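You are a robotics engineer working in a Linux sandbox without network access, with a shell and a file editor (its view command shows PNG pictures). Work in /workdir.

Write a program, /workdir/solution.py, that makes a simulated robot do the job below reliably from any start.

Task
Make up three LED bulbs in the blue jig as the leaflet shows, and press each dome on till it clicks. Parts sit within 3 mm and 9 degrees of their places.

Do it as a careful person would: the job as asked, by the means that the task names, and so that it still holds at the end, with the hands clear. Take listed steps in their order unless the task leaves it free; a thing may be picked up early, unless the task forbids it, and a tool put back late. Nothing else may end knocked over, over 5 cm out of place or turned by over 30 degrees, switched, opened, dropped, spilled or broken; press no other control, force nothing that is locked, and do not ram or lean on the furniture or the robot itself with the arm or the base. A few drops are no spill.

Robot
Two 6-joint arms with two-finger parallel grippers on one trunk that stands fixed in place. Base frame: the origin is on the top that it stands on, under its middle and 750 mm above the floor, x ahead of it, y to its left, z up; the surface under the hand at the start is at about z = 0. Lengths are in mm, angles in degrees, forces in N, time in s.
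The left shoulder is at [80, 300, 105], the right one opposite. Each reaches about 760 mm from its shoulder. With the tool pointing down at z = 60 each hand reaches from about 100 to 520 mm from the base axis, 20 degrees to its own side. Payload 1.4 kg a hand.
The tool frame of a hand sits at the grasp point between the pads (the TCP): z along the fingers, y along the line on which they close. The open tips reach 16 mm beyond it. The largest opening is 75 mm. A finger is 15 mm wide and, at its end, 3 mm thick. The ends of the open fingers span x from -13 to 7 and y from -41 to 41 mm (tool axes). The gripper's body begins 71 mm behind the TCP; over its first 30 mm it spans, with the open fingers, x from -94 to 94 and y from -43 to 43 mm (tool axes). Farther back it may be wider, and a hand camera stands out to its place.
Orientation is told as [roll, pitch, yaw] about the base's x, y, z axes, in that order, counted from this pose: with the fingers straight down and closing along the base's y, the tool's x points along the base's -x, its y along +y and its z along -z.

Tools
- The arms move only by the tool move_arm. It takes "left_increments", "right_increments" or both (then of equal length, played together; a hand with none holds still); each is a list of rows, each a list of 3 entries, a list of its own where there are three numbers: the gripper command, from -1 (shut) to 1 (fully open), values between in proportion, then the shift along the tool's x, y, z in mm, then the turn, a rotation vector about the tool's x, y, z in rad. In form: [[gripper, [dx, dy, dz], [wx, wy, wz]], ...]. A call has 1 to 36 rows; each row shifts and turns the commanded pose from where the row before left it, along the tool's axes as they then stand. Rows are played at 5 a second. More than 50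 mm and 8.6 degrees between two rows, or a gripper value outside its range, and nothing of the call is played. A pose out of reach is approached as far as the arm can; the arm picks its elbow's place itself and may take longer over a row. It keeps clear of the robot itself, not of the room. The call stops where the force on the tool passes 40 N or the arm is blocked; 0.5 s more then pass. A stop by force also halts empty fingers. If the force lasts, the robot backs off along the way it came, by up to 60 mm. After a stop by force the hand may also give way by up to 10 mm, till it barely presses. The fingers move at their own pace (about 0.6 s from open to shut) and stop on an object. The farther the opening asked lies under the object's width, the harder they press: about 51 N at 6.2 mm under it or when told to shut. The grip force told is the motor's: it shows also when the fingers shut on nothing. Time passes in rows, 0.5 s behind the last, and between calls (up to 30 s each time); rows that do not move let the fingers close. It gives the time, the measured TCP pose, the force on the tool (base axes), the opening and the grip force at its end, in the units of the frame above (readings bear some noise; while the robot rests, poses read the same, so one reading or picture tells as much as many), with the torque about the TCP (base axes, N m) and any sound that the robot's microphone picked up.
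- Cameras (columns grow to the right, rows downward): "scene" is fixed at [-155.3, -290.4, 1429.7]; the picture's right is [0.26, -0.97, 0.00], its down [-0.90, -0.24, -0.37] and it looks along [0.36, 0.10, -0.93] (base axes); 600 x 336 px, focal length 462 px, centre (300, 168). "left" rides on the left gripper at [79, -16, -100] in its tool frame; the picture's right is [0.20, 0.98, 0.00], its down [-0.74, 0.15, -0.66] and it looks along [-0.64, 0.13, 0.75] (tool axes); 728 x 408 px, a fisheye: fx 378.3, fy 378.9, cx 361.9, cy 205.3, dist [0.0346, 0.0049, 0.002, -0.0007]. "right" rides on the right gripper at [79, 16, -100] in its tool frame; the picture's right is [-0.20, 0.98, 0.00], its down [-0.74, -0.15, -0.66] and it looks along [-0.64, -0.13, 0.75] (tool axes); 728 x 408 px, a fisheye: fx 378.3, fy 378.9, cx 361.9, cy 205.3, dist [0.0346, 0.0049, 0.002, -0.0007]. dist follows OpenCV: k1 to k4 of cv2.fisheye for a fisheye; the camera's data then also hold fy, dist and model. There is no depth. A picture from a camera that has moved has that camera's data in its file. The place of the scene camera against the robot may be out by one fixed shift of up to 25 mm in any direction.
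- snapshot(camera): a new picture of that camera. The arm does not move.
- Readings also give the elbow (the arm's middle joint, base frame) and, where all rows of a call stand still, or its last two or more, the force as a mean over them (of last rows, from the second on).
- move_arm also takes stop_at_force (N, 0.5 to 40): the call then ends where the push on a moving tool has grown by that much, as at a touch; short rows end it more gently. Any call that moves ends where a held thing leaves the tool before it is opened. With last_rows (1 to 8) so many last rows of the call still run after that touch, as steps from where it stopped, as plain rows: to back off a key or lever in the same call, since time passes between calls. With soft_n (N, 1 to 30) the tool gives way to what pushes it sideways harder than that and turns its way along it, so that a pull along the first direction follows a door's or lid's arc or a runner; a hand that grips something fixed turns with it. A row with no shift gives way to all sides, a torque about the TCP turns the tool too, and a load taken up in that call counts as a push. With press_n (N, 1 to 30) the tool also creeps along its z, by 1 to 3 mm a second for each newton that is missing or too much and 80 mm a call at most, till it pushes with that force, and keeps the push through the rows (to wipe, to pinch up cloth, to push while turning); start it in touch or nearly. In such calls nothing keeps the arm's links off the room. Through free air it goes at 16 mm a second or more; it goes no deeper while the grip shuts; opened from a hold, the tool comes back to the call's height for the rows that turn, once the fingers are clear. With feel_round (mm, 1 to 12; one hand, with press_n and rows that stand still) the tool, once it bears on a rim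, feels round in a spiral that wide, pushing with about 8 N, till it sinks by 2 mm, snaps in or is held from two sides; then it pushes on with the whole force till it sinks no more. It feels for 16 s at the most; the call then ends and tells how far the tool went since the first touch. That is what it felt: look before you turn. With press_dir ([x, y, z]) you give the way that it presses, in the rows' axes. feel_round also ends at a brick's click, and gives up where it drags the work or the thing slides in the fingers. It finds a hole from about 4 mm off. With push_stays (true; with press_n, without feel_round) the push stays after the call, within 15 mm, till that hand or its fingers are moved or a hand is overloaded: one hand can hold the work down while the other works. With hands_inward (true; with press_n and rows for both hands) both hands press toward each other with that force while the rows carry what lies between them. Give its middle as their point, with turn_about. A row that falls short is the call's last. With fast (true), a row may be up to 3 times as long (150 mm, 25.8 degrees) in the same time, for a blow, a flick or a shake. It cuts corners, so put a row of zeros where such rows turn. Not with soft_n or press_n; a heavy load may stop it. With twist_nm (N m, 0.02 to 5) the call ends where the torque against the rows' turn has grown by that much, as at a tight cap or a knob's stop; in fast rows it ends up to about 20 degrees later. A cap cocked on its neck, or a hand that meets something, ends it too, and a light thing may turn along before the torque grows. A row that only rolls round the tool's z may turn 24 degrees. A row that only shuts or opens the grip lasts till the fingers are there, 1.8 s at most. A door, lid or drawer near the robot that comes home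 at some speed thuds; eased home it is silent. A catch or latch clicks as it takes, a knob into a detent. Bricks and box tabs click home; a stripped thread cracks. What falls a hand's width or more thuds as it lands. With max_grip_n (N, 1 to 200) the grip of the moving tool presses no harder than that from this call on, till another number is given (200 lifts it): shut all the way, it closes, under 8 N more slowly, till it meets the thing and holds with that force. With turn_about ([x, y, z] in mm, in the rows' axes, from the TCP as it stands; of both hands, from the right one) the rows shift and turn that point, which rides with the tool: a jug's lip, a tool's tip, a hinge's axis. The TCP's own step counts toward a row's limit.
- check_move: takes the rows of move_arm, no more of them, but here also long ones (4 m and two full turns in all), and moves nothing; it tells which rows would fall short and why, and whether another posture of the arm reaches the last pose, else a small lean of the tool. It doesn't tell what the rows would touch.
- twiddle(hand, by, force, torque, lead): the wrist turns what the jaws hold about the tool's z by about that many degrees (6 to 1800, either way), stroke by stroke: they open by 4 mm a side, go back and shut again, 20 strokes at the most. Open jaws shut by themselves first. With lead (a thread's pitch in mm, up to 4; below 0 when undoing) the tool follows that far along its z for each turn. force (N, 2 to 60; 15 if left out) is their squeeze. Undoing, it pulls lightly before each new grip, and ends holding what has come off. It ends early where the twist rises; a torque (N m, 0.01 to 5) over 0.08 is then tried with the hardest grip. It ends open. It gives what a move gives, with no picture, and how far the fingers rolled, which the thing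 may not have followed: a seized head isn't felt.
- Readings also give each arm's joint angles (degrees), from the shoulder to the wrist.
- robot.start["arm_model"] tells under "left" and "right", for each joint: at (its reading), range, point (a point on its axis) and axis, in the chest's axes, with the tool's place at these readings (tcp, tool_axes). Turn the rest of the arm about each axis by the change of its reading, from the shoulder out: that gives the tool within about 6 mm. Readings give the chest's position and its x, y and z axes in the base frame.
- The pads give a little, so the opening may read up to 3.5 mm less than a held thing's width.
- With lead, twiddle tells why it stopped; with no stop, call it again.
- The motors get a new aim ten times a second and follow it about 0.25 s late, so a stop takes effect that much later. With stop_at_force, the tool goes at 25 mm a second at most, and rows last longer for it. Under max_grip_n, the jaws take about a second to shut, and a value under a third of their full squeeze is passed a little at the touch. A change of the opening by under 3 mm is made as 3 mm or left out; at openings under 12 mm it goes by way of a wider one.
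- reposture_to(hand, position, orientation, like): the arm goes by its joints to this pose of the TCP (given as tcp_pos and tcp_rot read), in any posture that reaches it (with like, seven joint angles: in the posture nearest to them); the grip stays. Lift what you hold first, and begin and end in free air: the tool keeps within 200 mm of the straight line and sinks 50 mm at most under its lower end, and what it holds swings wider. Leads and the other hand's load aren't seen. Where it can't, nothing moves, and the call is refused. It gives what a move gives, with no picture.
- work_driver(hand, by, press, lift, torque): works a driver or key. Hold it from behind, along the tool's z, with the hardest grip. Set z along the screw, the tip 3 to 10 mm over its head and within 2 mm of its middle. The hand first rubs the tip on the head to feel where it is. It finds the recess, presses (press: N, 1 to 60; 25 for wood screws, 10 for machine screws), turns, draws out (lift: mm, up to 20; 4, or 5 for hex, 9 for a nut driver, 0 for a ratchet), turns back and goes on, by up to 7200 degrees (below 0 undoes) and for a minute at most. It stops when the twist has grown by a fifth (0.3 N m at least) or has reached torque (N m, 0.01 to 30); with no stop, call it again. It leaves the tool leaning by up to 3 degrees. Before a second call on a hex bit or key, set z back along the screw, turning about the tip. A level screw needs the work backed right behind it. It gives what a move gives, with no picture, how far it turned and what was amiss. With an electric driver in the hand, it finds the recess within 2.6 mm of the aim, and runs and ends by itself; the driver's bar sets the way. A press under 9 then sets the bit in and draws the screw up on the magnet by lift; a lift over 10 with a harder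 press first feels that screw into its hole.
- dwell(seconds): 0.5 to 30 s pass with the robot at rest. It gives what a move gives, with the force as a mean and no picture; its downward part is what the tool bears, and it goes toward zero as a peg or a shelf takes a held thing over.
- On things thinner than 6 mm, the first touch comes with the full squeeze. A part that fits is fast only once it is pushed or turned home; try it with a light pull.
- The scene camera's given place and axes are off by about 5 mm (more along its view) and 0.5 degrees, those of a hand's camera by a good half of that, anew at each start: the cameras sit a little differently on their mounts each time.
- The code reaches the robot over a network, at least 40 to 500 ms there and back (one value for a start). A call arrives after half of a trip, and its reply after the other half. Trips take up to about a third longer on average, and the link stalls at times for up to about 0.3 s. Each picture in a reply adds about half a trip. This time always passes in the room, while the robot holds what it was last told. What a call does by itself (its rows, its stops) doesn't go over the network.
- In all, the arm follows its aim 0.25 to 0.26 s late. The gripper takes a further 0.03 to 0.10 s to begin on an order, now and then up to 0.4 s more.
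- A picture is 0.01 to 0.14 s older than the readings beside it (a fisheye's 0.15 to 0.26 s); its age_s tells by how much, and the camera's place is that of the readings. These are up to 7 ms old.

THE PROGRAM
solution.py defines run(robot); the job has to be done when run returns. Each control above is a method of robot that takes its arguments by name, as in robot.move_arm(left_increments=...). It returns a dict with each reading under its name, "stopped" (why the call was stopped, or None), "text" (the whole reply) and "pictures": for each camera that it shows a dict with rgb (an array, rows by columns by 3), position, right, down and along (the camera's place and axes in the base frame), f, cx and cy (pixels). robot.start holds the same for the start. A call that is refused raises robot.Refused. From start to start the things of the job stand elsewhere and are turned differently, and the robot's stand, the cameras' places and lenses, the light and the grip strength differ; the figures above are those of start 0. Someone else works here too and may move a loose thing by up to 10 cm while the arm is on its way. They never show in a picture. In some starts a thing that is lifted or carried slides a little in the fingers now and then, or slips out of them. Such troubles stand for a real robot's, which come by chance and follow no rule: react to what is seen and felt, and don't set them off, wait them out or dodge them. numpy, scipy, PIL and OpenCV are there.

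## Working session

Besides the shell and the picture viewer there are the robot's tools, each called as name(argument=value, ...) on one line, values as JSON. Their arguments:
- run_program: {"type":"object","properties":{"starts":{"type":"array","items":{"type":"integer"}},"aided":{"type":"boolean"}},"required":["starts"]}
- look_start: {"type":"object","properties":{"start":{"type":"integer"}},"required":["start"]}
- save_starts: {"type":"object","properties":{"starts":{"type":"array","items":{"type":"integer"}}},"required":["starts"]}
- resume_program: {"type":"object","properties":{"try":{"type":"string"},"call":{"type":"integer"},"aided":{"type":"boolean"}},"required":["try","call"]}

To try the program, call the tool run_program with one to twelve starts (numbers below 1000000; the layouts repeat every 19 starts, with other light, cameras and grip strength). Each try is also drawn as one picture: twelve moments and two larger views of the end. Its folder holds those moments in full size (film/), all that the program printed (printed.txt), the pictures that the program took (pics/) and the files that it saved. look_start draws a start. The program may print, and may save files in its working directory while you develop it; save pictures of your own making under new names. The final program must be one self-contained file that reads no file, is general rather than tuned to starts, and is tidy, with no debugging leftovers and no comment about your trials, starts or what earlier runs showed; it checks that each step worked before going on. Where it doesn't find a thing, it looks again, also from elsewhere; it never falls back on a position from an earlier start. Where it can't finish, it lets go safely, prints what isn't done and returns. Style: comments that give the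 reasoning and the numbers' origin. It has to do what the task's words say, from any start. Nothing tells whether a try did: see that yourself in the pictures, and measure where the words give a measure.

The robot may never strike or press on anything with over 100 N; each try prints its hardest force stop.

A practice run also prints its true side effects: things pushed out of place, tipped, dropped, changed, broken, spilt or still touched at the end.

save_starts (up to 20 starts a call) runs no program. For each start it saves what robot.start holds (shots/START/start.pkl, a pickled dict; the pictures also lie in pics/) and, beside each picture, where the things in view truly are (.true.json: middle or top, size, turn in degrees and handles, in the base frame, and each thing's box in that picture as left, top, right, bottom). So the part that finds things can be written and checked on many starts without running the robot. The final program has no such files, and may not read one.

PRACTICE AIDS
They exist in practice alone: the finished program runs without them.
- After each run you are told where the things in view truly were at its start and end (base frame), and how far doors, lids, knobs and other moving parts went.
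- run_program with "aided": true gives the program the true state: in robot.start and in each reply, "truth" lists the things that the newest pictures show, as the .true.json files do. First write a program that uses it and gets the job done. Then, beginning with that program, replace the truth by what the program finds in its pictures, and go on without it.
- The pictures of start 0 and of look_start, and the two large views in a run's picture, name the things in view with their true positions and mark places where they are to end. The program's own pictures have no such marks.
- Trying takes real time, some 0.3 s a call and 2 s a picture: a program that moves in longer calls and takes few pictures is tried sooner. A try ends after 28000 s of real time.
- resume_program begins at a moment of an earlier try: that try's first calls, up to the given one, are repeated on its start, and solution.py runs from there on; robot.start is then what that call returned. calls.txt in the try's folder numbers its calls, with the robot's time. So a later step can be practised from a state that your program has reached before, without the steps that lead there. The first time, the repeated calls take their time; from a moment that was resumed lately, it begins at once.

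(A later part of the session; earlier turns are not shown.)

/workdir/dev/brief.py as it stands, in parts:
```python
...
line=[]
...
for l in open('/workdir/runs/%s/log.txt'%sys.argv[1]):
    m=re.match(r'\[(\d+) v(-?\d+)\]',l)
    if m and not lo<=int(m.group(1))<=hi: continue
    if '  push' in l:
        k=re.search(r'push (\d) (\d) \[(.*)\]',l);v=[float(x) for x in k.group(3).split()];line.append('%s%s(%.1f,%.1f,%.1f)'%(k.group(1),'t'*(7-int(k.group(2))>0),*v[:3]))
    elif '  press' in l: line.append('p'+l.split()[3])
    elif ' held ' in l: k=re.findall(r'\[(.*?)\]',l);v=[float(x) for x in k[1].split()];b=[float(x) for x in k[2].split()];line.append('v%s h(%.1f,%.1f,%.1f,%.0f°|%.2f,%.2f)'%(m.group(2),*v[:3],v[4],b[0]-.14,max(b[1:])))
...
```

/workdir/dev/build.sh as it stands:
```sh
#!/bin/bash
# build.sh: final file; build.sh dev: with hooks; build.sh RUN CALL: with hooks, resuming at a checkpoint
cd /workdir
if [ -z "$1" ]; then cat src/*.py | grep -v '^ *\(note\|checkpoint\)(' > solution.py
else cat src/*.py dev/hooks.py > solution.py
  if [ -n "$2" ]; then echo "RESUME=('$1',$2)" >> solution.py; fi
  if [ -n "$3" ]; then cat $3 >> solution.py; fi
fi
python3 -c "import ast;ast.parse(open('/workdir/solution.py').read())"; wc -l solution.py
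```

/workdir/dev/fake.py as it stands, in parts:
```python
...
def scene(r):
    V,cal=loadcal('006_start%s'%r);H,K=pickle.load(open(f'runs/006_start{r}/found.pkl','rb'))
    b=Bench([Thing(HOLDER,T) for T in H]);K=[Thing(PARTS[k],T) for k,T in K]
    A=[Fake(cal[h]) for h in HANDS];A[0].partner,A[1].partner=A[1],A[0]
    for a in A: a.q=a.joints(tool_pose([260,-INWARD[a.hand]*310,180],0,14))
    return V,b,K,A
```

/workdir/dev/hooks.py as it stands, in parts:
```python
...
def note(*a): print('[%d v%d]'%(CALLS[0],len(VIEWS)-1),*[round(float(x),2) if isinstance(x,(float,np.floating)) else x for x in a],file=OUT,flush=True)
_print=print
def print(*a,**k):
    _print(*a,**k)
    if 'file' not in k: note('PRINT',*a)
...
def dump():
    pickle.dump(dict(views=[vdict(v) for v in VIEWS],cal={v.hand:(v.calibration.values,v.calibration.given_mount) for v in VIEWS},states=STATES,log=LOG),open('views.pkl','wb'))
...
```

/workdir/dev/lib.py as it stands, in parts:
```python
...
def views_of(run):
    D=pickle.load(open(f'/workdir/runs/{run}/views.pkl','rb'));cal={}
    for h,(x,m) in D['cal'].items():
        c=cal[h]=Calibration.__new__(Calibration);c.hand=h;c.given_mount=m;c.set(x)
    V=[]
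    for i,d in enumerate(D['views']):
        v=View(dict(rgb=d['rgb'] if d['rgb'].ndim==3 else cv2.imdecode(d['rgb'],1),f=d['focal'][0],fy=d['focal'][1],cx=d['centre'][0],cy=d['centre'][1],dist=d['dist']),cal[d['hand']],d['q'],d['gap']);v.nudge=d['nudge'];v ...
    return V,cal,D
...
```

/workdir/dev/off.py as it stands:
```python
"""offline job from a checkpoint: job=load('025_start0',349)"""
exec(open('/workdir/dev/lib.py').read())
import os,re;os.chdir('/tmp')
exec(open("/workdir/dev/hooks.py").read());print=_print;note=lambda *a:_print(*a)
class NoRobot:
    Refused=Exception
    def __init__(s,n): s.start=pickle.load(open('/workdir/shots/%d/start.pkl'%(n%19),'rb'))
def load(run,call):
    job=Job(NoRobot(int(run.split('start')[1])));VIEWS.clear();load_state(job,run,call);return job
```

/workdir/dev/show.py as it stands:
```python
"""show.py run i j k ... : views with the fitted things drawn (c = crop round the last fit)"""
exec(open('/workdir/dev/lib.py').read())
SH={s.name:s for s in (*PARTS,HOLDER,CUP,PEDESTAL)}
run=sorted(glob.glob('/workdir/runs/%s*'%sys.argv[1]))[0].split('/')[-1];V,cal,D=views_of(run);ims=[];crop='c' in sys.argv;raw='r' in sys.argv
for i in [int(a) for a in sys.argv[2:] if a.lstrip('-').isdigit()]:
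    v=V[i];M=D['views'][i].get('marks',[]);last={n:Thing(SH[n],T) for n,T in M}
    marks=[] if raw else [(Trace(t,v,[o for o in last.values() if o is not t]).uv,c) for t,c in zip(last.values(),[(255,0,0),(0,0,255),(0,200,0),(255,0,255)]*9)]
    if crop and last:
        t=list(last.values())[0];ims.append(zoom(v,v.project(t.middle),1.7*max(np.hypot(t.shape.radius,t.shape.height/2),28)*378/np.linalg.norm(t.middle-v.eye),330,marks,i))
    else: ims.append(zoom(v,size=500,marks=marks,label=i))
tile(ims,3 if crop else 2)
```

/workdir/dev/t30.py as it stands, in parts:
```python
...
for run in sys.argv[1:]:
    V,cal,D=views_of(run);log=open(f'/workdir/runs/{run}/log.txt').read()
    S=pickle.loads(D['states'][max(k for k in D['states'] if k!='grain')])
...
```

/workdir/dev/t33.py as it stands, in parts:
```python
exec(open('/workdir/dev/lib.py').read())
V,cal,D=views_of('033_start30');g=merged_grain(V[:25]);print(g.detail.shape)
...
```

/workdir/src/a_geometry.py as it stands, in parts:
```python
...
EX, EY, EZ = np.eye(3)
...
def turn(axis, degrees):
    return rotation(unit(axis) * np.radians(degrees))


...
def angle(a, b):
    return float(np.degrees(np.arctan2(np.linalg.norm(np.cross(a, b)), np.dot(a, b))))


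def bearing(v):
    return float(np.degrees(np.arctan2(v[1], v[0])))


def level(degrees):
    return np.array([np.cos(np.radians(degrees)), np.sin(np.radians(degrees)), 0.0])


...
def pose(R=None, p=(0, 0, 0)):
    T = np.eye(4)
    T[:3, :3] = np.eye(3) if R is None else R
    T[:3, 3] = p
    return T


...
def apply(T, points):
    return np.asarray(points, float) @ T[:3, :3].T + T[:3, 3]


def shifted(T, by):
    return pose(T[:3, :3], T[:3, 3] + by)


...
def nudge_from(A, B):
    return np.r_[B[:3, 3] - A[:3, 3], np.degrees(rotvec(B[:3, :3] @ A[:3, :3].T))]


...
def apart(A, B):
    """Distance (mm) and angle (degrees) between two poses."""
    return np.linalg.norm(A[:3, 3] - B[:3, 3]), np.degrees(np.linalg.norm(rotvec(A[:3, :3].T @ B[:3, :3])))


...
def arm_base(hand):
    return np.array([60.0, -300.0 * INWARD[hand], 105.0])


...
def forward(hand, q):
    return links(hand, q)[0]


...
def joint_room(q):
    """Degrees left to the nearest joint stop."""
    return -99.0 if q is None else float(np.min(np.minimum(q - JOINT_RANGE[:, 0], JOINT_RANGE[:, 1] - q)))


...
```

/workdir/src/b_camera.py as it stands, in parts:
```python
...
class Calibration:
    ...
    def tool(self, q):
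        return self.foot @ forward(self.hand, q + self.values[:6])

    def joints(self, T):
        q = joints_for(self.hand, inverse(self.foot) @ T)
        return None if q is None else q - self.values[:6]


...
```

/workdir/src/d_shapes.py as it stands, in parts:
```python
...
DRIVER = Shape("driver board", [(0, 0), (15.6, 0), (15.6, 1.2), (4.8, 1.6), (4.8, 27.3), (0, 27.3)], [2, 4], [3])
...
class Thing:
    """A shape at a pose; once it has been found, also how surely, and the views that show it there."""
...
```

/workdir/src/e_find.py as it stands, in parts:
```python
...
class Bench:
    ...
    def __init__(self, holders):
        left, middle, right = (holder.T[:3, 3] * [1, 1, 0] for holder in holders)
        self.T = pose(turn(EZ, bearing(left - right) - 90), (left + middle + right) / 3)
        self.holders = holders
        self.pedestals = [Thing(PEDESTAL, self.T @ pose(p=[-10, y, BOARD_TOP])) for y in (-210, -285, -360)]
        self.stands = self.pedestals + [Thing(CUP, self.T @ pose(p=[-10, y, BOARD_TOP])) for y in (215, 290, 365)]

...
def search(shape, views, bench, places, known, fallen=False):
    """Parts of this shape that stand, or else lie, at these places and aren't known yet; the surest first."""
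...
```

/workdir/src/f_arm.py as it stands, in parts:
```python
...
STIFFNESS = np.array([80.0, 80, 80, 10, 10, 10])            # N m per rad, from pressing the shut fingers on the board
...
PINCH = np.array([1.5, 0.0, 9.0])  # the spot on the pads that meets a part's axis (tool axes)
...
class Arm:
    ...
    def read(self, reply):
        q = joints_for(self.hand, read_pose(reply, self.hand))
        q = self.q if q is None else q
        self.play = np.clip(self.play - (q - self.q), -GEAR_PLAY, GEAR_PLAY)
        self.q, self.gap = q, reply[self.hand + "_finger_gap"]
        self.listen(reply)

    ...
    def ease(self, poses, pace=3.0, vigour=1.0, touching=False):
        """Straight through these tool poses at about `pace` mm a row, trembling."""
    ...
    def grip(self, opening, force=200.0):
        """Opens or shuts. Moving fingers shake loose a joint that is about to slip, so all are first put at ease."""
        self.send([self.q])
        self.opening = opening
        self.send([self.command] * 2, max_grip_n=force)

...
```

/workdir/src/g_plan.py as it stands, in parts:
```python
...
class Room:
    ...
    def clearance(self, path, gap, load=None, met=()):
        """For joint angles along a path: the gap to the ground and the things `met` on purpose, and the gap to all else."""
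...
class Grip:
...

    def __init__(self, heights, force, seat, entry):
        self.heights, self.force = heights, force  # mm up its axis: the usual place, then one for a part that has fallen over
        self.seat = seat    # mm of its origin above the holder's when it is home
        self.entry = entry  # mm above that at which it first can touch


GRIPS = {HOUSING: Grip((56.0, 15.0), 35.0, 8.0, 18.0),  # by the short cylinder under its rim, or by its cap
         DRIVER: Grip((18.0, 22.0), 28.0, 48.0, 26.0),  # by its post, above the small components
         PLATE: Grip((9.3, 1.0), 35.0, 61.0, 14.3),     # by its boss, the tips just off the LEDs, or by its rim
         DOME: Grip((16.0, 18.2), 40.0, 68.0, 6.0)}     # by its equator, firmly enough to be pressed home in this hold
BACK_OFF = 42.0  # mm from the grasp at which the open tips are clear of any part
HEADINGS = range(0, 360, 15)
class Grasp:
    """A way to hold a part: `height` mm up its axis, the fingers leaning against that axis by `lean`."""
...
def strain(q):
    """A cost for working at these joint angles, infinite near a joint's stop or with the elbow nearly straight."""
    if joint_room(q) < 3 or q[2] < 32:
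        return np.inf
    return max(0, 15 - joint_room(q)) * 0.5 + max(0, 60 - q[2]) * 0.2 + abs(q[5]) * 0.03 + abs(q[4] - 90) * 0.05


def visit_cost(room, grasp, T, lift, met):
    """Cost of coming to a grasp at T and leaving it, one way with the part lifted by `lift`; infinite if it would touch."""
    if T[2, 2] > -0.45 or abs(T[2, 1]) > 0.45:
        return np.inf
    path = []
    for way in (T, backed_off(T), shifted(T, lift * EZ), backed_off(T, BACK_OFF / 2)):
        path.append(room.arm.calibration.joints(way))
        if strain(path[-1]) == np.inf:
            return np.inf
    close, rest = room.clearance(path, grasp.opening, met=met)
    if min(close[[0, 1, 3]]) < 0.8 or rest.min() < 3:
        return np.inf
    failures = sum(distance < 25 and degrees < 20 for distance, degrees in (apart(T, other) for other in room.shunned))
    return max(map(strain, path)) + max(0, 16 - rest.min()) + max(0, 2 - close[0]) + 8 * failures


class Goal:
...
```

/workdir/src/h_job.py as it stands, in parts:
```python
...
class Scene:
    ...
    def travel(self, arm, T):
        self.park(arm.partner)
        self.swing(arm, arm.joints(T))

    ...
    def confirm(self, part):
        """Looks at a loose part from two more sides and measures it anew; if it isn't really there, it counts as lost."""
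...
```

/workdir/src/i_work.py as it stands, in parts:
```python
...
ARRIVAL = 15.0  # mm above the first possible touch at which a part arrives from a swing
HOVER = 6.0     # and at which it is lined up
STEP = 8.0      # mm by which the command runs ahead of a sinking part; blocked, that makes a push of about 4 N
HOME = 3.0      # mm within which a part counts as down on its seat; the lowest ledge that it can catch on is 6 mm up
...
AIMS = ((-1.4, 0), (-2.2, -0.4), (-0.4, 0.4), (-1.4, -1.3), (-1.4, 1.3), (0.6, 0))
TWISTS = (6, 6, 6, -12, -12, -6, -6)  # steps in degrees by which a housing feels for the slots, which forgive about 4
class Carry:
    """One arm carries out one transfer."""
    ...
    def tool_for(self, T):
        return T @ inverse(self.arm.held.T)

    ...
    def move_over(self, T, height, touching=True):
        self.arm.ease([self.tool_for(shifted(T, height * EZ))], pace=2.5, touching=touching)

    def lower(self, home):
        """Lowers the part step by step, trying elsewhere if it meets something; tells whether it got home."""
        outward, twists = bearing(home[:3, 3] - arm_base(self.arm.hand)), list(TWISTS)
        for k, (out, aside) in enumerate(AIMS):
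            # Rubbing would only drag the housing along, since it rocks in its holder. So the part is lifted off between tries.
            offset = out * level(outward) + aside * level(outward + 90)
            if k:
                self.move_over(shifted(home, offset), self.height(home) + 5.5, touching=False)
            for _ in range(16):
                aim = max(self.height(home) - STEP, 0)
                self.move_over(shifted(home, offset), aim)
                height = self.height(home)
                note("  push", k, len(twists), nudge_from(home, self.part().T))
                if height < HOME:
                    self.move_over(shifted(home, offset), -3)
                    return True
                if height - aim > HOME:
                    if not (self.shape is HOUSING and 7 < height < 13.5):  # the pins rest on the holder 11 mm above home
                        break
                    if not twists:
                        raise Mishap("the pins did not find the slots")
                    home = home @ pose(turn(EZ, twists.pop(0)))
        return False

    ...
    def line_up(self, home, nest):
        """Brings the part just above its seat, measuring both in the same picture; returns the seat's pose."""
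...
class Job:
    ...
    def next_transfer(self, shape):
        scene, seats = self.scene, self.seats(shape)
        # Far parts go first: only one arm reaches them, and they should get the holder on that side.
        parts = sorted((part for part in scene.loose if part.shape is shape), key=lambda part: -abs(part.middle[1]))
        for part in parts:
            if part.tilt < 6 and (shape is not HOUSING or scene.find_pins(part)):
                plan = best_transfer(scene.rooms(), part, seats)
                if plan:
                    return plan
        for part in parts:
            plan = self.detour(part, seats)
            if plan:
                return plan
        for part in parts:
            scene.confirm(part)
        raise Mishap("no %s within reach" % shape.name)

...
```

```bash
cd /workdir && cat > dev/t34.py <<'EOF'
exec(open('/workdir/dev/off.py').read())
job=load('034_start32',176);sc=job.scene
part=[p for p in sc.loose if p.shape is DRIVER][0];print(part.middle,part.axis,sc.bench.T[:3,3])
rooms=sc.rooms()
frame=part.T@pose(turn(EZ,bearing(part.T[2,:3])))
for room in rooms:
  for height in GRIPS[DRIVER].heights:
    for lean in range(-130,140,10):
        g=Grasp(DRIVER,height,lean)
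        for h in HEADINGS:
            T=g.tool(frame,h);c=visit_cost(room,g,T,15.,[part])
            if c<np.inf and height==18: print(room.arm.hand,height,lean,h,'%.1f'%c,room.arm.calibration.joints(T).round(),T[:3,2],room.clearance([room.arm.calibration.joints(T)],g.opening,met=[part]))
V=views_of('034_start41')[0];print(V[49].truth[:2])
EOF
python3 dev/t34.py; grep -n "" runs/034_start32/calls.txt | sed -n 179,181p | cut -c1-300
```

```text
[171.1  152.26   9.63] [-0.9  -0.01 -0.43] [ 308.05 -191.11    0.  ]
left 18.0 -100 0 10.5 [ 54. -20. 144.  45. 101.  58.] [ 0.27  0.   -0.96] (array([1.46]), array([22.76]))
left 18.0 80 180 4.3 [102. -11. 155.  42. 123. -71.] [ 0.58  0.   -0.81] (array([1.49]), array([18.74]))
left 18.0 120 180 18.4 [  62.  -20.  145.   55.   85. -114.] [-0.08 -0.   -1.  ] (array([2.88]), array([17.79]))
right 18.0 -100 0 4.9 [ 76.  45.  64.  65. 102.  76.] [ 0.27  0.   -0.96] (array([1.46]), array([18.9]))
[{'name': 'bulb housing', 'centre': [264.0, -235.0, 73.0], 'size': [56.0, 56.0, 66.0], 'yaw': 92.0, 'tilt': 0, 'foot_top_z': [40.0, 106.0]}, {'name': 'green driver board', 'centre': [264.0, -235.0, 94.0], 'size': [31.0, 31.0, 27.0], 'yaw': 54.0, 'tilt': 0, 'foot_top_z': [80.0, 107.0]}]
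179:179 405.1 s snapshot
180:180 406.3 s move_arm
181:181 407.1 s move_arm
```

```bash
cd /workdir && python3 dev/show.py 034_start41 49 50 56 62 63 59 c
```

```text
(no output)
```

View /workdir/v/a.png

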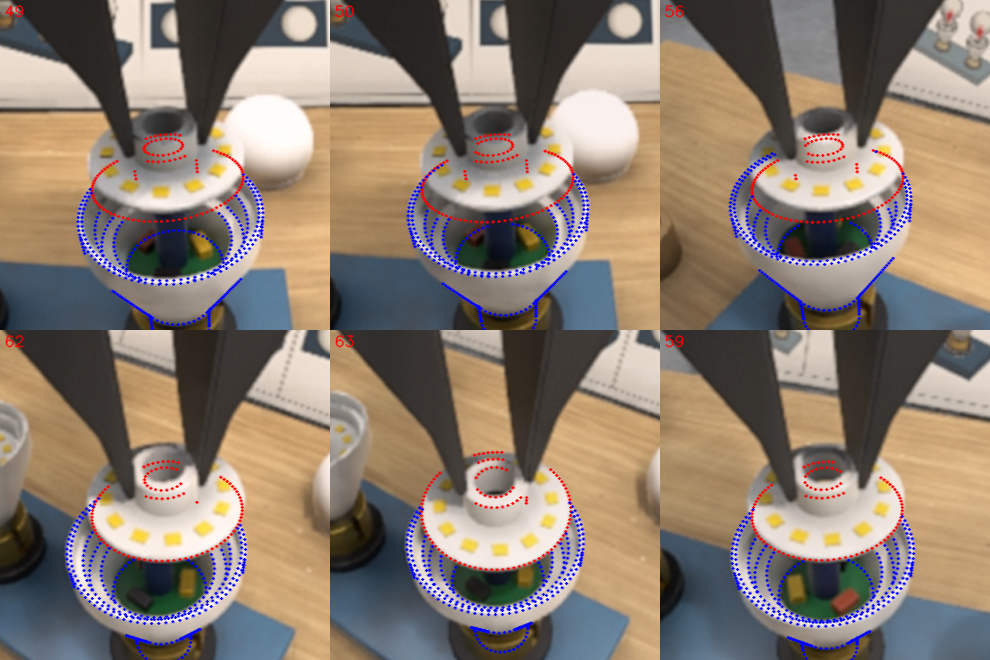

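```bash
cd /workdir && cat > dev/t35.py <<'EOF'
"""insertions: hops vs compliance"""
exec(open('/workdir/dev/lib.py').read())
import re,os
rows=[]
for run in sorted(os.path.basename(d) for p in sys.argv[1:] for d in glob.glob('/workdir/runs/%s*'%p)):
    if not os.path.exists(f'/workdir/runs/{run}/views.pkl'): continue
    D=pickle.load(open(f'/workdir/runs/{run}/views.pkl','rb'));cur=None
    for l in open(f'/workdir/runs/{run}/log.txt'):
        m=re.match(r'\[(\d+) v(-?\d+)\]',l)
        if 'PLAN' in l: shape=l.split('PLAN ')[1][:2];lean=int(re.search(r'lean (-?\d+)',l).group(1));goal=[float(x) for x in re.search(r'-> \[(.*?)\]',l).group(1).split()]
        if ' nest ' in l:
            d=D['views'][int(m.group(2))];q=d['q'];h=d['hand']
            J=np.array([(apply(forward(h,q+.01*e),PINCH)-apply(forward(h,q),PINCH))/np.radians(.01) for e in np.eye(6)]).T/1000
            C=J@np.diag(1/STIFFNESS)@J.T*1000
            cur=dict(run=run[4:].replace('start',''),v=int(m.group(2)),shape=shape,lean=lean,C=C,out=bearing(np.array(goal)-arm_base(h)),head=bearing(-forward(h,q)[:3,0]),p=[],q=q);rows.append(cur)
        if '  push' in l:
            k=re.search(r'push (\d) (\d) \[(.*)\]',l);cur['p'].append((int(k.group(1)),[float(x) for x in k.group(3).split()]))
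pickle.dump(rows,open('/tmp/rows.pkl','wb'))
for s in ('ho','dr','la','do'):
    R=[r for r in rows if r['shape']==s and r['p']];print(s,len(R),np.bincount([r['p'][-1][0]+(r['p'][-1][1][2]>3) for r in R]))
    if s=='la':
      for r in sorted(R,key=lambda r:-r['p'][-1][0])[:16]:
        sk=r['C'][:2,2]/r['C'][2,2];first=[p for k,p in r['p'] if k==0]
        print('  ',r['run'],r['v'],'hops',r['p'][-1][0],'lean',r['lean'],'out %d head %d skid %.1f@%d Czz %.1f'%(r['out'],r['head'],np.hypot(*sk),bearing(sk),r['C'][2,2]),np.array(first[-2][:5]).round(1),np.array(first[-1][:3]).round(1))
EOF
python3 dev/t35.py 031 032 033 034
```

```text
ho 57 [51  2  1  0  0  0  3]
dr 53 [53]
la 58 [42  3  4  2  2  0  5]
   44 61 hops 5 lean 20 out 23 head 0 skid 0.8@21 Czz 2.0 [ 1.  -1.3  6.2 -0.2 -0.5] [ 2.8 -2.1  5.3]
   41 48 hops 5 lean 20 out 18 head 16 skid 1.0@17 Czz 1.7 [ 0.1 -0.2  7.2 -0.1 -0.2] [ 3.5 -0.2  5.4]
   41 49 hops 5 lean 20 out 18 head 16 skid 1.0@17 Czz 1.7 [-1.  -0.8  7.2 -0.   0.1] [ 3.7 -1.1  5.3]
   41 50 hops 5 lean 20 out 18 head 16 skid 1.0@17 Czz 1.7 [-0.4 -0.9  6.7 -0.1 -0.3] [ 3.1 -1.   5. ]
   41 62 hops 5 lean 10 out 18 head 45 skid 0.5@9 Czz 1.3 [-0.2 -0.3  7.4  0.1 -0.2] [ 3.7 -1.   5.3]
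   23 55 hops 4 lean 20 out 38 head 29 skid 0.7@41 Czz 2.2 [ 0.3 -1.9  6.8 -0.  -0.3] [ 1.4 -1.8  6.1]
   35 60 hops 4 lean 10 out 23 head 18 skid 0.5@27 Czz 1.7 [-1.2 -1.4  6.8 -0.  -0. ] [-2.7 -2.1  5.7]
   24 71 hops 3 lean 20 out 51 head 46 skid 0.6@48 Czz 3.1 [-1.6  1.6  7.2  0.3  0. ] [-2.4  2.1  5.9]
   33 47 hops 3 lean 20 out 40 head 45 skid 0.7@38 Czz 2.5 [ 0.4 -1.1  6.9 -0.  -0.4] [ 3.2 -0.6  5.8]
   21 54 hops 2 lean 10 out 22 head 31 skid 0.5@20 Czz 1.7 [-2.2 -0.6  6.2 -0.3  0.1] [-4.1 -2.   4.8]
   27 55 hops 2 lean 20 out 2 head -1 skid 0.9@5 Czz 2.0 [-2.2 -0.5  6.5  0.  -0.2] [-2.5 -0.4  5.2]
   30 53 hops 2 lean 10 out 3 head 2 skid 0.6@0 Czz 1.6 [-4.1 -0.4  5.1 -0.1  0.5] [-5.1 -0.4  4. ]
   30 59 hops 2 lean 10 out 24 head 31 skid 0.5@18 Czz 1.7 [-2.3 -1.4  6.1 -0.2 -0.2] [-2.9 -1.6  5.6]
   44 55 hops 1 lean 20 out 3 head 0 skid 0.9@3 Czz 2.0 [-1.6 -0.7  6.5 -0.1 -0. ] [-1.2 -0.6  6.1]
   28 50 hops 1 lean 20 out 53 head 46 skid 0.5@53 Czz 3.4 [ 0.1  1.9  6.8  0.7 -0.4] [2.  3.6 5.5]
   41 63 hops 1 lean 10 out 18 head 46 skid 0.4@8 Czz 1.3 [-0.1 -0.2  7.1 -0.1 -0.4] [4.3 1.  4.7]
do 54 [41  0  9  1  0  2  1]
```

```bash
cd /workdir && grep CHECKPOINT runs/034_start41/log.txt | cut -c1-40 | tr '\n' ';'; grep PLAN runs/034_start41/log.txt | sed -n 7,8p; cat > dev/e30.py <<'EOF'

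def trial(self,home,tilt,out,aside):
    outward=bearing(home[:3,3]-arm_base(self.arm.hand))
    T=shifted(home,out*level(outward)+aside*level(outward+90));T=pose(turn(level(outward+90),tilt)@T[:3,:3],T[:3,3])
    self.move_over(T,self.grip.entry+HOVER,touching=False)
    for _ in range(8):
        aim=max(self.height(home)-STEP,0);self.move_over(T,aim);h=self.height(home)
        if h<HOME or h-aim>HOME: break
    e=nudge_from(home,self.part().T)
    self.move_over(home,self.grip.entry+ARRIVAL)
    return h<HOME,e
_insert=Carry.insert
DONE=[]
def insert(self):
    if self.shape in DONE: return _insert(self)
    DONE.append(self.shape)
    arm, home, bulb = self.arm, self.plan.part_at, self.plan.goal.met
    nest, above = Thing(bulb[:2][-1].shape, bulb[:2][-1].T), self.grip.entry + ARRIVAL
    self.scene.travel(arm, self.tool_for(shifted(home, above * EZ)))
    for out in (-3,-1.5,0):
      for tilt in (0,5):
        res=[]
        for aside in (-2.4,-1.2,0,1.2,2.4):
            home=self.line_up(home,nest);ok,e=trial(self,home,tilt,out,aside);res.append('%s(%.1f,%.1f,%.1f)'%('OK' if ok else '--',*e[:3]))
        _print('tilt',tilt,'out',out,*res,flush=True)
    raise SystemExit
Carry.insert=insert
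EOF
```

```text
[52 v24] CHECKPOINT 52 cpu 32 sim 100.8;[80 v31] CHECKPOINT 80 cpu 42 sim None;[98 v34] CHECKPOINT 98 cpu 43 sim None;[116 v37] CHECKPOINT 116 cpu 46 sim None;[136 v40] CHECKPOINT 136 cpu 47 sim None;[154 v43] CHECKPOINT 154 cpu 48 sim None;[174 v46] CHECKPOINT 174 cpu 49 sim None;[270 v57] CHECKPOINT 270 cpu 54 sim None;[288 v60] CHECKPOINT 288 cpu 55 sim None;[326 v64] CHECKPOINT 326 cpu 57 sim None;[350 v67] CHECKPOINT 350 cpu 59 sim None;[373 v70] CHECKPOINT 373 cpu 61 sim None;[392 v75] CHECKPOINT 392 cpu 76 sim None;[415 v78] CHECKPOINT 415 cpu 77 sim None;[174 v46] PLAN lamp plate right 0.98 lean 20 h 9.3 [ 256.27 -496.54   25.67] 0.66 -> [ 263.94 -231.61   93.  ] 0.0
[251 v54] PLAN lamp plate right 2.45 lean 20 h 9.3 [ 257.09 -496.66   26.05] 0.22 -> [262.28 -41.45  93.  ] 0.0
```

```bash
cd /workdir && sed -i 's/raise SystemExit/raise RuntimeError("end of experiment")/' dev/e30.py && dev/build.sh 034_start41 174 dev/e30.py
```

```text
1898 solution.py
```

resume_program(try="034_start41", call=174, aided=true)

```text
start 41: the program crashed; ended at 930 s after 209 calls; force stops 0; side effects: bulb plate is still touched; picture: runs/035_start41/film.png
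truly, at the start (base frame, mm): bulb housing middle [158.0, 211.0, 45.0], turned -121.0 degrees; green driver board middle [419.0, -99.0, 26.0], turned 95.0 degrees; yellow-dotted lamp plate middle [254.0, -350.0, 26.0], turned -90.0 degrees; bulb housing middle [174.0, -125.0, 45.0], turned -150.0 degrees; green driver board middle [337.0, 275.0, 26.0], turned -155.0 degrees; yellow-dotted lamp plate middle [254.0, -425.0, 26.0], turned -90.0 degrees; bulb housing middle [198.0, 71.0, 45.0], turned 26.0 degrees; green driver board middle [430.0, 257.0, 26.0], turned -61.0 degrees; yellow-dotted lamp plate middle [254.0, -500.0, 26.0], turned -90.0 degrees; opal dome middle [399.0, -280.0, 35.0], turned 132.0 degrees; opal dome middle [159.0, -385.0, 35.0], turned 65.0 degrees; opal dome middle [175.0, -262.0, 35.0], turned -10.0 degrees; bulb job board middle [309.0, -140.0, 19.0], turned -90.0 degrees; blue bulb jig middle [264.0, -140.0, 35.0], turned -90.0 degrees; bulb leaflet middle [577.0, -145.0, 133.0], turned -91.0 degrees
truly, at the end (base frame, mm): bulb housing middle [264.0, -235.0, 73.0], turned 87.0 degrees; green driver board middle [264.0, -235.0, 94.0], turned 45.0 degrees; yellow-dotted lamp plate middle [254.0, -350.0, 26.0], turned -90.0 degrees; bulb housing middle [264.0, -45.0, 73.0], turned -89.0 degrees; green driver board middle [263.0, -45.0, 94.0], turned 146.0 degrees; yellow-dotted lamp plate middle [254.0, -425.0, 26.0], turned -90.0 degrees; bulb housing middle [264.0, -140.0, 73.0], turned -87.0 degrees; green driver board middle [264.0, -140.0, 94.0], turned -120.0 degrees; yellow-dotted lamp plate middle [265.0, -236.0, 128.0], turned -29.0 degrees; opal dome middle [399.0, -280.0, 35.0], turned 132.0 degrees; opal dome middle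 [159.0, -385.0, 35.0], turned 65.0 degrees; opal dome middle [175.0, -262.0, 35.0], turned -10.0 degrees; blue bulb jig middle [264.0, -140.0, 35.0], turned -90.0 degrees; bulb job board middle [309.0, -140.0, 19.0], turned -90.0 degrees; bulb leaflet middle [577.0, -145.0, 133.0], turned -91.0 degrees
tilt 0 out -3 --(-0.5,-5.3,5.5) --(-3.9,-2.1,4.8) --(-4.5,-1.8,4.2) --(-4.0,2.6,4.7) --(-4.8,3.0,4.7)
tilt 5 out -3 --(1.7,-0.9,3.6) --(2.3,-0.8,3.7) --(1.3,0.2,3.3) --(1.0,1.2,3.3) --(0.5,2.4,3.3)
tilt 0 out -1.5 --(3.2,-0.4,14.6) --(1.6,-1.5,7.9) --(2.6,0.7,7.2) --(2.7,3.9,5.4) --(1.0,3.6,6.5)
tilt 5 out -1.5 --(1.8,-2.6,14.0) --(3.9,-1.2,5.9) --(3.2,-1.0,6.9) OK(0.7,1.6,1.2) OK(-0.1,1.4,1.0)
tilt 0 out 0 --(6.1,-0.9,13.9) --(5.1,-1.1,4.4) --(5.5,-0.6,4.2) --(2.9,2.0,5.7) --(3.1,5.0,5.3)
tilt 5 out 0 --(4.2,-1.9,5.9) --(5.2,-0.4,6.1) --(3.4,0.8,7.3) --(1.2,0.4,8.1) OK(0.1,1.7,1.4)
Traceback (most recent call last):
  File "solution.py", line 1867, in run
    try: job.work()
         ~~~~~~~~^^
  File "solution.py", line 1792, in work
    self.attempt(self.advance, shape)
    ~~~~~~~~~~~~^^^^^^^^^^^^^^^^^^^^^
  File "solution.py", line 1776, in attempt
    step(*arguments)
    ~~~~^^^^^^^^^^^^
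  File "solution.py", line 1749, in advance
    self.carry.insert()
    ~~~~~~~~~~~~~~~~~^^
  File "solution.py", line 1897, in insert
    raise RuntimeError("end of experiment")
RuntimeError: end of experiment
```

```bash
cd /workdir; cat > dev/e31.py <<'EOF'

def trial(self,home,way,out,aside):
    outward=bearing(home[:3,3]-arm_base(self.arm.hand));tilt,back,fwd,level_h=way
    def at(o,h,t): return self.tool_for(pose(turn(level(outward+90),t)@home[:3,:3],home[:3,3]+(o+out)*level(outward)+aside*level(outward+90)+h*EZ))
    self.arm.ease([at(0,self.grip.entry+4,tilt)],pace=2.5)
    self.arm.ease([at(0,12,tilt),at(back,11.5,tilt),at(back,level_h,tilt)],pace=1.5,touching=True);e0=nudge_from(home,self.part().T)
    self.arm.ease([at(fwd,level_h,tilt),at(fwd,level_h,tilt),at(fwd,level_h-2,tilt*.8),at(fwd/2,0,0)],pace=1.0,touching=True)
    e=nudge_from(home,self.part().T)
    self.move_over(home,self.grip.entry+ARRIVAL)
    return e[2]<HOME,e0,e
_insert=Carry.insert
def insert(self):
    arm, home, bulb = self.arm, self.plan.part_at, self.plan.goal.met
    nest, above = Thing(bulb[:2][-1].shape, bulb[:2][-1].T), self.grip.entry + ARRIVAL
    self.scene.travel(arm, self.tool_for(shifted(home, above * EZ)))
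    for way in ((6,-3,4,8),(8,-3,6,7.5)):
      for out in (-1.5,0,1.2):
        res=[]
        for aside in (-1.2,0,1.2,2.4):
            home=self.line_up(home,nest);ok,e0,e=trial(self,home,way,out,aside);res.append('%s(%.1f,%.1f,%.1f>%.1f,%.1f,%.1f)'%('OK' if ok else '--',*e0[:3],*e[:3]))
        _print(way,'out',out,*res,flush=True)
    raise Done
class Done(Exception): pass
Carry.insert=insert
_run=run
def run(robot):
    try: _run(robot)
    except Done: pass
EOF
dev/build.sh 034_start41 174 dev/e31.py; grep " held " runs/035_start41/log.txt | awk '{print $4,$5,$6,$7,$8,$9}' | tr '\n' ';' | cut -c1-1200
```

```text
1899 solution.py
[-0.16 -0.56 -0.13 -0.07 -0.9 0.03];[-0.2 -0. 0.28 -0.04 -0.27 0.01];[ 0.06 -0.02 0.07 -0.04 1.03;[-0.14 -0.08 -1.12 0.09 0.08 -0.03];[ 0.23 0.1 -0.52 0.09 0.09;[ 0.06 -0. -0.1 0.01 0.86;[ 0.11 -0.04 -0.34 0.07 -0.36;[ 0.18 0.05 0.18 0.05 0.74;[-0.04 -0.04 -0.14 0.08 -0.03 -0.03];[ 0.13 -0.03 0.06 0.12 0.34;[ 0.11 0.01 -0.01 0.11 0.24;[ 0.2 0.01 0.06 0.17 0.63;[ 0.22 -0.01 0.36 0. 1.41;[ 0.11 0.05 0.1 -0.25 0.58;[ 0.03 0.06 0.03 -0.23 0.26;[ 0.02 0.03 0.11 -0.24 0.19;[ 0.04 -0.01 -0.04 -0.17 0.12;[-0.03 0.01 -0.02 -0.09 0.01 0.04];[-0.05 -0.01 0.15 -0.07 -0.41 0.03];[-0.15 -0. 0.19 -0.05 -0.24 0.02];[-0.08 -0.01 0.16 -0.03 -0.17 0.01];[-0.04 0.06 0.1 0.07 -0.16 -0.03];[-0.09 -0.04 0.08 0.01 0.03 -0.;[-0.04 0.01 0.02 0. -0.1 -0.;[ 0.06 0.01 -0.09 -0. 0.05;[ 0.08 -0.03 -0.11 -0.12 -0.32;[-0.06 -0.01 0.04 0.01 -0.27 -0.01];[-0.07 -0.01 -0. 0.09 -0.28 -0.04];[-0.14 -0.01 0.15 0.07 -0.02 -0.03];[-0.06 -0. 0.08 0.04 -0.12 -0.01];
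```

resume_program(try="034_start41", call=174, aided=true)

```text
start 41: the program ran to its end; ended at 940 s after 152 calls; force stops 0; side effects: bulb plate is still touched; picture: runs/036_start41/film.png
truly, at the start (base frame, mm): bulb housing middle [158.0, 211.0, 45.0], turned -121.0 degrees; green driver board middle [419.0, -99.0, 26.0], turned 95.0 degrees; yellow-dotted lamp plate middle [254.0, -350.0, 26.0], turned -90.0 degrees; bulb housing middle [174.0, -125.0, 45.0], turned -150.0 degrees; green driver board middle [337.0, 275.0, 26.0], turned -155.0 degrees; yellow-dotted lamp plate middle [254.0, -425.0, 26.0], turned -90.0 degrees; bulb housing middle [198.0, 71.0, 45.0], turned 26.0 degrees; green driver board middle [430.0, 257.0, 26.0], turned -61.0 degrees; yellow-dotted lamp plate middle [254.0, -500.0, 26.0], turned -90.0 degrees; opal dome middle [399.0, -280.0, 35.0], turned 132.0 degrees; opal dome middle [159.0, -385.0, 35.0], turned 65.0 degrees; opal dome middle [175.0, -262.0, 35.0], turned -10.0 degrees; bulb job board middle [309.0, -140.0, 19.0], turned -90.0 degrees; blue bulb jig middle [264.0, -140.0, 35.0], turned -90.0 degrees; bulb leaflet middle [577.0, -145.0, 133.0], turned -91.0 degrees
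truly, at the end (base frame, mm): bulb housing middle [264.0, -235.0, 73.0], turned 87.0 degrees; green driver board middle [264.0, -235.0, 94.0], turned 48.0 degrees; yellow-dotted lamp plate middle [254.0, -350.0, 26.0], turned -90.0 degrees; bulb housing middle [264.0, -45.0, 73.0], turned -89.0 degrees; green driver board middle [263.0, -45.0, 94.0], turned 146.0 degrees; yellow-dotted lamp plate middle [254.0, -425.0, 26.0], turned -90.0 degrees; bulb housing middle [264.0, -140.0, 73.0], turned -87.0 degrees; green driver board middle [264.0, -140.0, 94.0], turned -120.0 degrees; yellow-dotted lamp plate middle [268.0, -235.0, 126.0], turned -34.0 degrees; opal dome middle [399.0, -280.0, 35.0], turned 132.0 degrees; opal dome middle [159.0, -385.0, 35.0], turned 65.0 degrees; opal dome middle [175.0, -262.0, 35.0], turned -10.0 degrees; blue bulb jig middle [264.0, -140.0, 35.0], turned -90.0 degrees; bulb job board middle [309.0, -140.0, 19.0], turned -90.0 degrees; bulb leaflet middle [577.0, -145.0, 133.0], turned -91.0 degrees
(6, -3, 4, 8) out -1.5 OK(-3.8,-1.9,7.3>0.2,-0.8,0.9) OK(-3.5,-1.4,9.0>0.1,0.6,0.4) OK(-3.5,-0.2,9.1>-0.3,1.7,0.2) OK(-4.2,0.8,9.3>-0.2,2.6,0.5)
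(6, -3, 4, 8) out 0 --(-1.6,-1.8,9.1>6.2,0.0,6.0) OK(-3.0,-1.2,8.8>1.0,0.4,0.7) OK(-2.7,-0.1,8.9>1.8,1.3,1.1) --(-3.5,1.6,9.4>3.5,4.6,5.3)
(6, -3, 4, 8) out 1.2 --(1.9,0.0,13.1>7.5,2.2,12.9) OK(-1.6,-0.2,8.9>3.9,2.0,1.9) OK(-1.7,0.1,9.1>3.5,1.8,2.1) OK(-1.1,1.2,9.1>2.7,2.4,1.8)
(8, -3, 6, 7.5) out -1.5 OK(-2.4,-3.0,8.7>2.2,-0.2,2.4) OK(-3.3,-1.0,8.2>1.4,0.8,0.5) OK(-3.5,0.2,9.0>1.4,1.3,1.5) --(-3.7,1.2,8.0>3.6,4.7,5.5)
(8, -3, 6, 7.5) out 0 OK(-2.0,-2.2,8.6>2.1,0.2,1.8) OK(-2.4,-0.3,8.6>1.1,0.3,1.4) OK(-3.6,0.4,9.0>1.2,1.5,1.7) OK(-2.9,1.5,9.0>1.0,2.4,1.9)
(8, -3, 6, 7.5) out 1.2 --(5.5,0.7,14.3>10.9,3.1,13.1) --(6.1,2.1,14.7>12.7,3.8,13.4) --(5.7,2.5,15.1>13.3,5.3,12.3) --(5.3,3.7,14.8>11.7,6.7,12.6)
```

```bash
cd /workdir; python3 - <<'EOF'
def sub(f,a,b):
    s=open(f).read();assert s.count(a)==1,(f,a,s.count(a));open(f,'w').write(s.replace(a,b))
H='src/h_job.py';G='src/g_plan.py';E='src/e_find.py';I='src/i_work.py'
sub(G,'''    def __init__(self, heights, force, seat, entry):''','''    def __init__(self, heights, force, seat, entry, ledge=None):''')
sub(G,'''at which it first can touch
''','''at which it first can touch
        self.ledge = ledge  # and at which its rim passes the edge of a step that has no chamfer
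''')
sub(G,'''35.0, 61.0, 14.3),     # by''','''35.0, 61.0, 14.3, 7.5),  # by''')
sub(G,'''40.0, 68.0, 6.0)}     # by''','''40.0, 68.0, 6.0, 6.0)}  # by''')
sub(G,'''8.0, 18.0),  # by''','''8.0, 18.0),    # by''')
sub(G,'''48.0, 26.0),  # by''','''48.0, 26.0),    # by''')
sub(G,'''    return max(0, 15 - joint_room(q)) * 0.5 + max(0, 60 - q[2]) * 0.2 +''','''    return max(0, 15 - joint_room(q)) * 0.5 + max(0, abs(q[2] - 102) - 42) * 0.3 +''')
sub(G,'''    if min(close[[0, 1, 3]]) < 0.8 or rest.min() < 3:
        return np.inf
    failures = sum(distance < 25 and degrees < 20 for distance, degrees in (apart(T, other) for other in room.shunned))
''','''    failures = sum(distance < 25 and degrees < 20 for distance, degrees in (apart(T, other) for other in room.shunned))
    if min(close[[0, 1, 3]]) < 0.8 or rest.min() < 3 or failures > 1:
        return np.inf
''')
sub(I,'''    def lower(self, home):
        """Lowers the part step by step, trying elsewhere if it meets something; tells whether it got home."""
        outward, twists = bearing(home[:3, 3] - arm_base(self.arm.hand)), list(TWISTS)
        for k, (out, aside) in enumerate(AIMS):
            # Rubbing would only drag the housing along, since it rocks in its holder. So the part is lifted off between tries.
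            offset = out * level(outward) + aside * level(outward + 90)
            if k:
                self.move_over(shifted(home, offset), self.height(home) + 5.5, touching=False)
''','''    def dip(self, T, outward):
        """Like a lid: dips the outer edge into the step, slides it up to the wall, which centres it, and levels the part."""
        def askew(out, height, tilt=6):  # 6 degrees lower the edge by a good 2 mm
            return self.tool_for(pose(turn(level(outward + 90), tilt) @ T[:3, :3], T[:3, 3] + out * level(outward) + height * EZ))

        ledge = self.grip.ledge
        self.arm.ease([askew(0, self.grip.entry + 4), askew(0, ledge + 4), askew(-2, ledge + 3.5), askew(-2, ledge + 0.5)], 1.5, touching=True)
        if self.height(T) < ledge + 4:
            self.arm.ease([askew(5, ledge + 0.5)] * 2 + [askew(5, ledge - 1.5, 5), askew(3, 0, 0)], 1.0, touching=True)
            note("  dip", nudge_from(T, self.part().T))

    def lower(self, home):
        """Lowers the part step by step, trying elsewhere if it meets something; tells whether it got home."""
        outward, twists = bearing(home[:3, 3] - arm_base(self.arm.hand)), list(TWISTS)
        for k, (out, aside) in enumerate(AIMS):
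            # Rubbing would only drag the housing along, since it rocks in its holder. So the part is lifted off between tries.
            offset = out * level(outward) + aside * level(outward + 90)
            if k:
                self.move_over(shifted(home, offset), self.height(home) + 5.5, touching=False)
            if self.grip.ledge:
                self.dip(shifted(home, offset), outward)
''')
sub(I,'''        for part in parts:
            scene.confirm(part)
''','''        scene.shunned.clear()
        for part in parts:
            scene.confirm(part)
''')
s=open('dev/brief.py').read();open('dev/brief.py','w').write(s.replace("    elif '  press' in l","    elif '  dip' in l: line.append('dip%.1f'%float(re.search(r'dip \\[(.*)\\]',l).group(1).split()[2]))\n    elif '  press' in l"))
EOF
sed -i 's/^AIMS = .*/AIMS = ((-1.1, 0), (-2.2, -0.4), (-0.4, 0.4), (-1.4, -1.3), (-1.4, 1.3), (0.6, 0))/' src/i_work.py
cat > dev/t34.py <<'EOF'
exec(open('/workdir/dev/off.py').read())
job=load('034_start32',176);sc=job.scene
for k in range(4):
    t=time.time();p=job.next_transfer(DRIVER);print(p.arm.hand,p.cost,p.grasp.lean,p.grasp.height,p.arm.calibration.joints(p.take).round(),p.part_at[:3,3],angle(p.part_at[:3,2],EZ),time.time()-t);sc.shunned+=[p.take,p.put]
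EOF
python3 dev/t34.py; dev/build.sh dev
```

```text
left 17.72830790148882 80 18.0 [102. -11. 155.  42. 123. -71.] [428.89 -83.8   22.03] 39.99999999996 7.264930963516235
left 26.522415489155854 80 18.0 [102. -11. 155.  42. 123. -71.] [ 430.89 -132.92   22.03] 39.99999999996 8.011201858520508
right 7.971445551891155 -100 18.0 [ 76.  45.  64.  65. 102.  76.] [239.91  69.94  27.09] 112.99999999988702 18.27077293395996
right 16.429386515862465 -100 18.0 [ 76.  45.  64.  65. 102.  76.] [ 403.36 -447.59   27.09] 112.99999999988702 16.35336971282959
1885 solution.py
```

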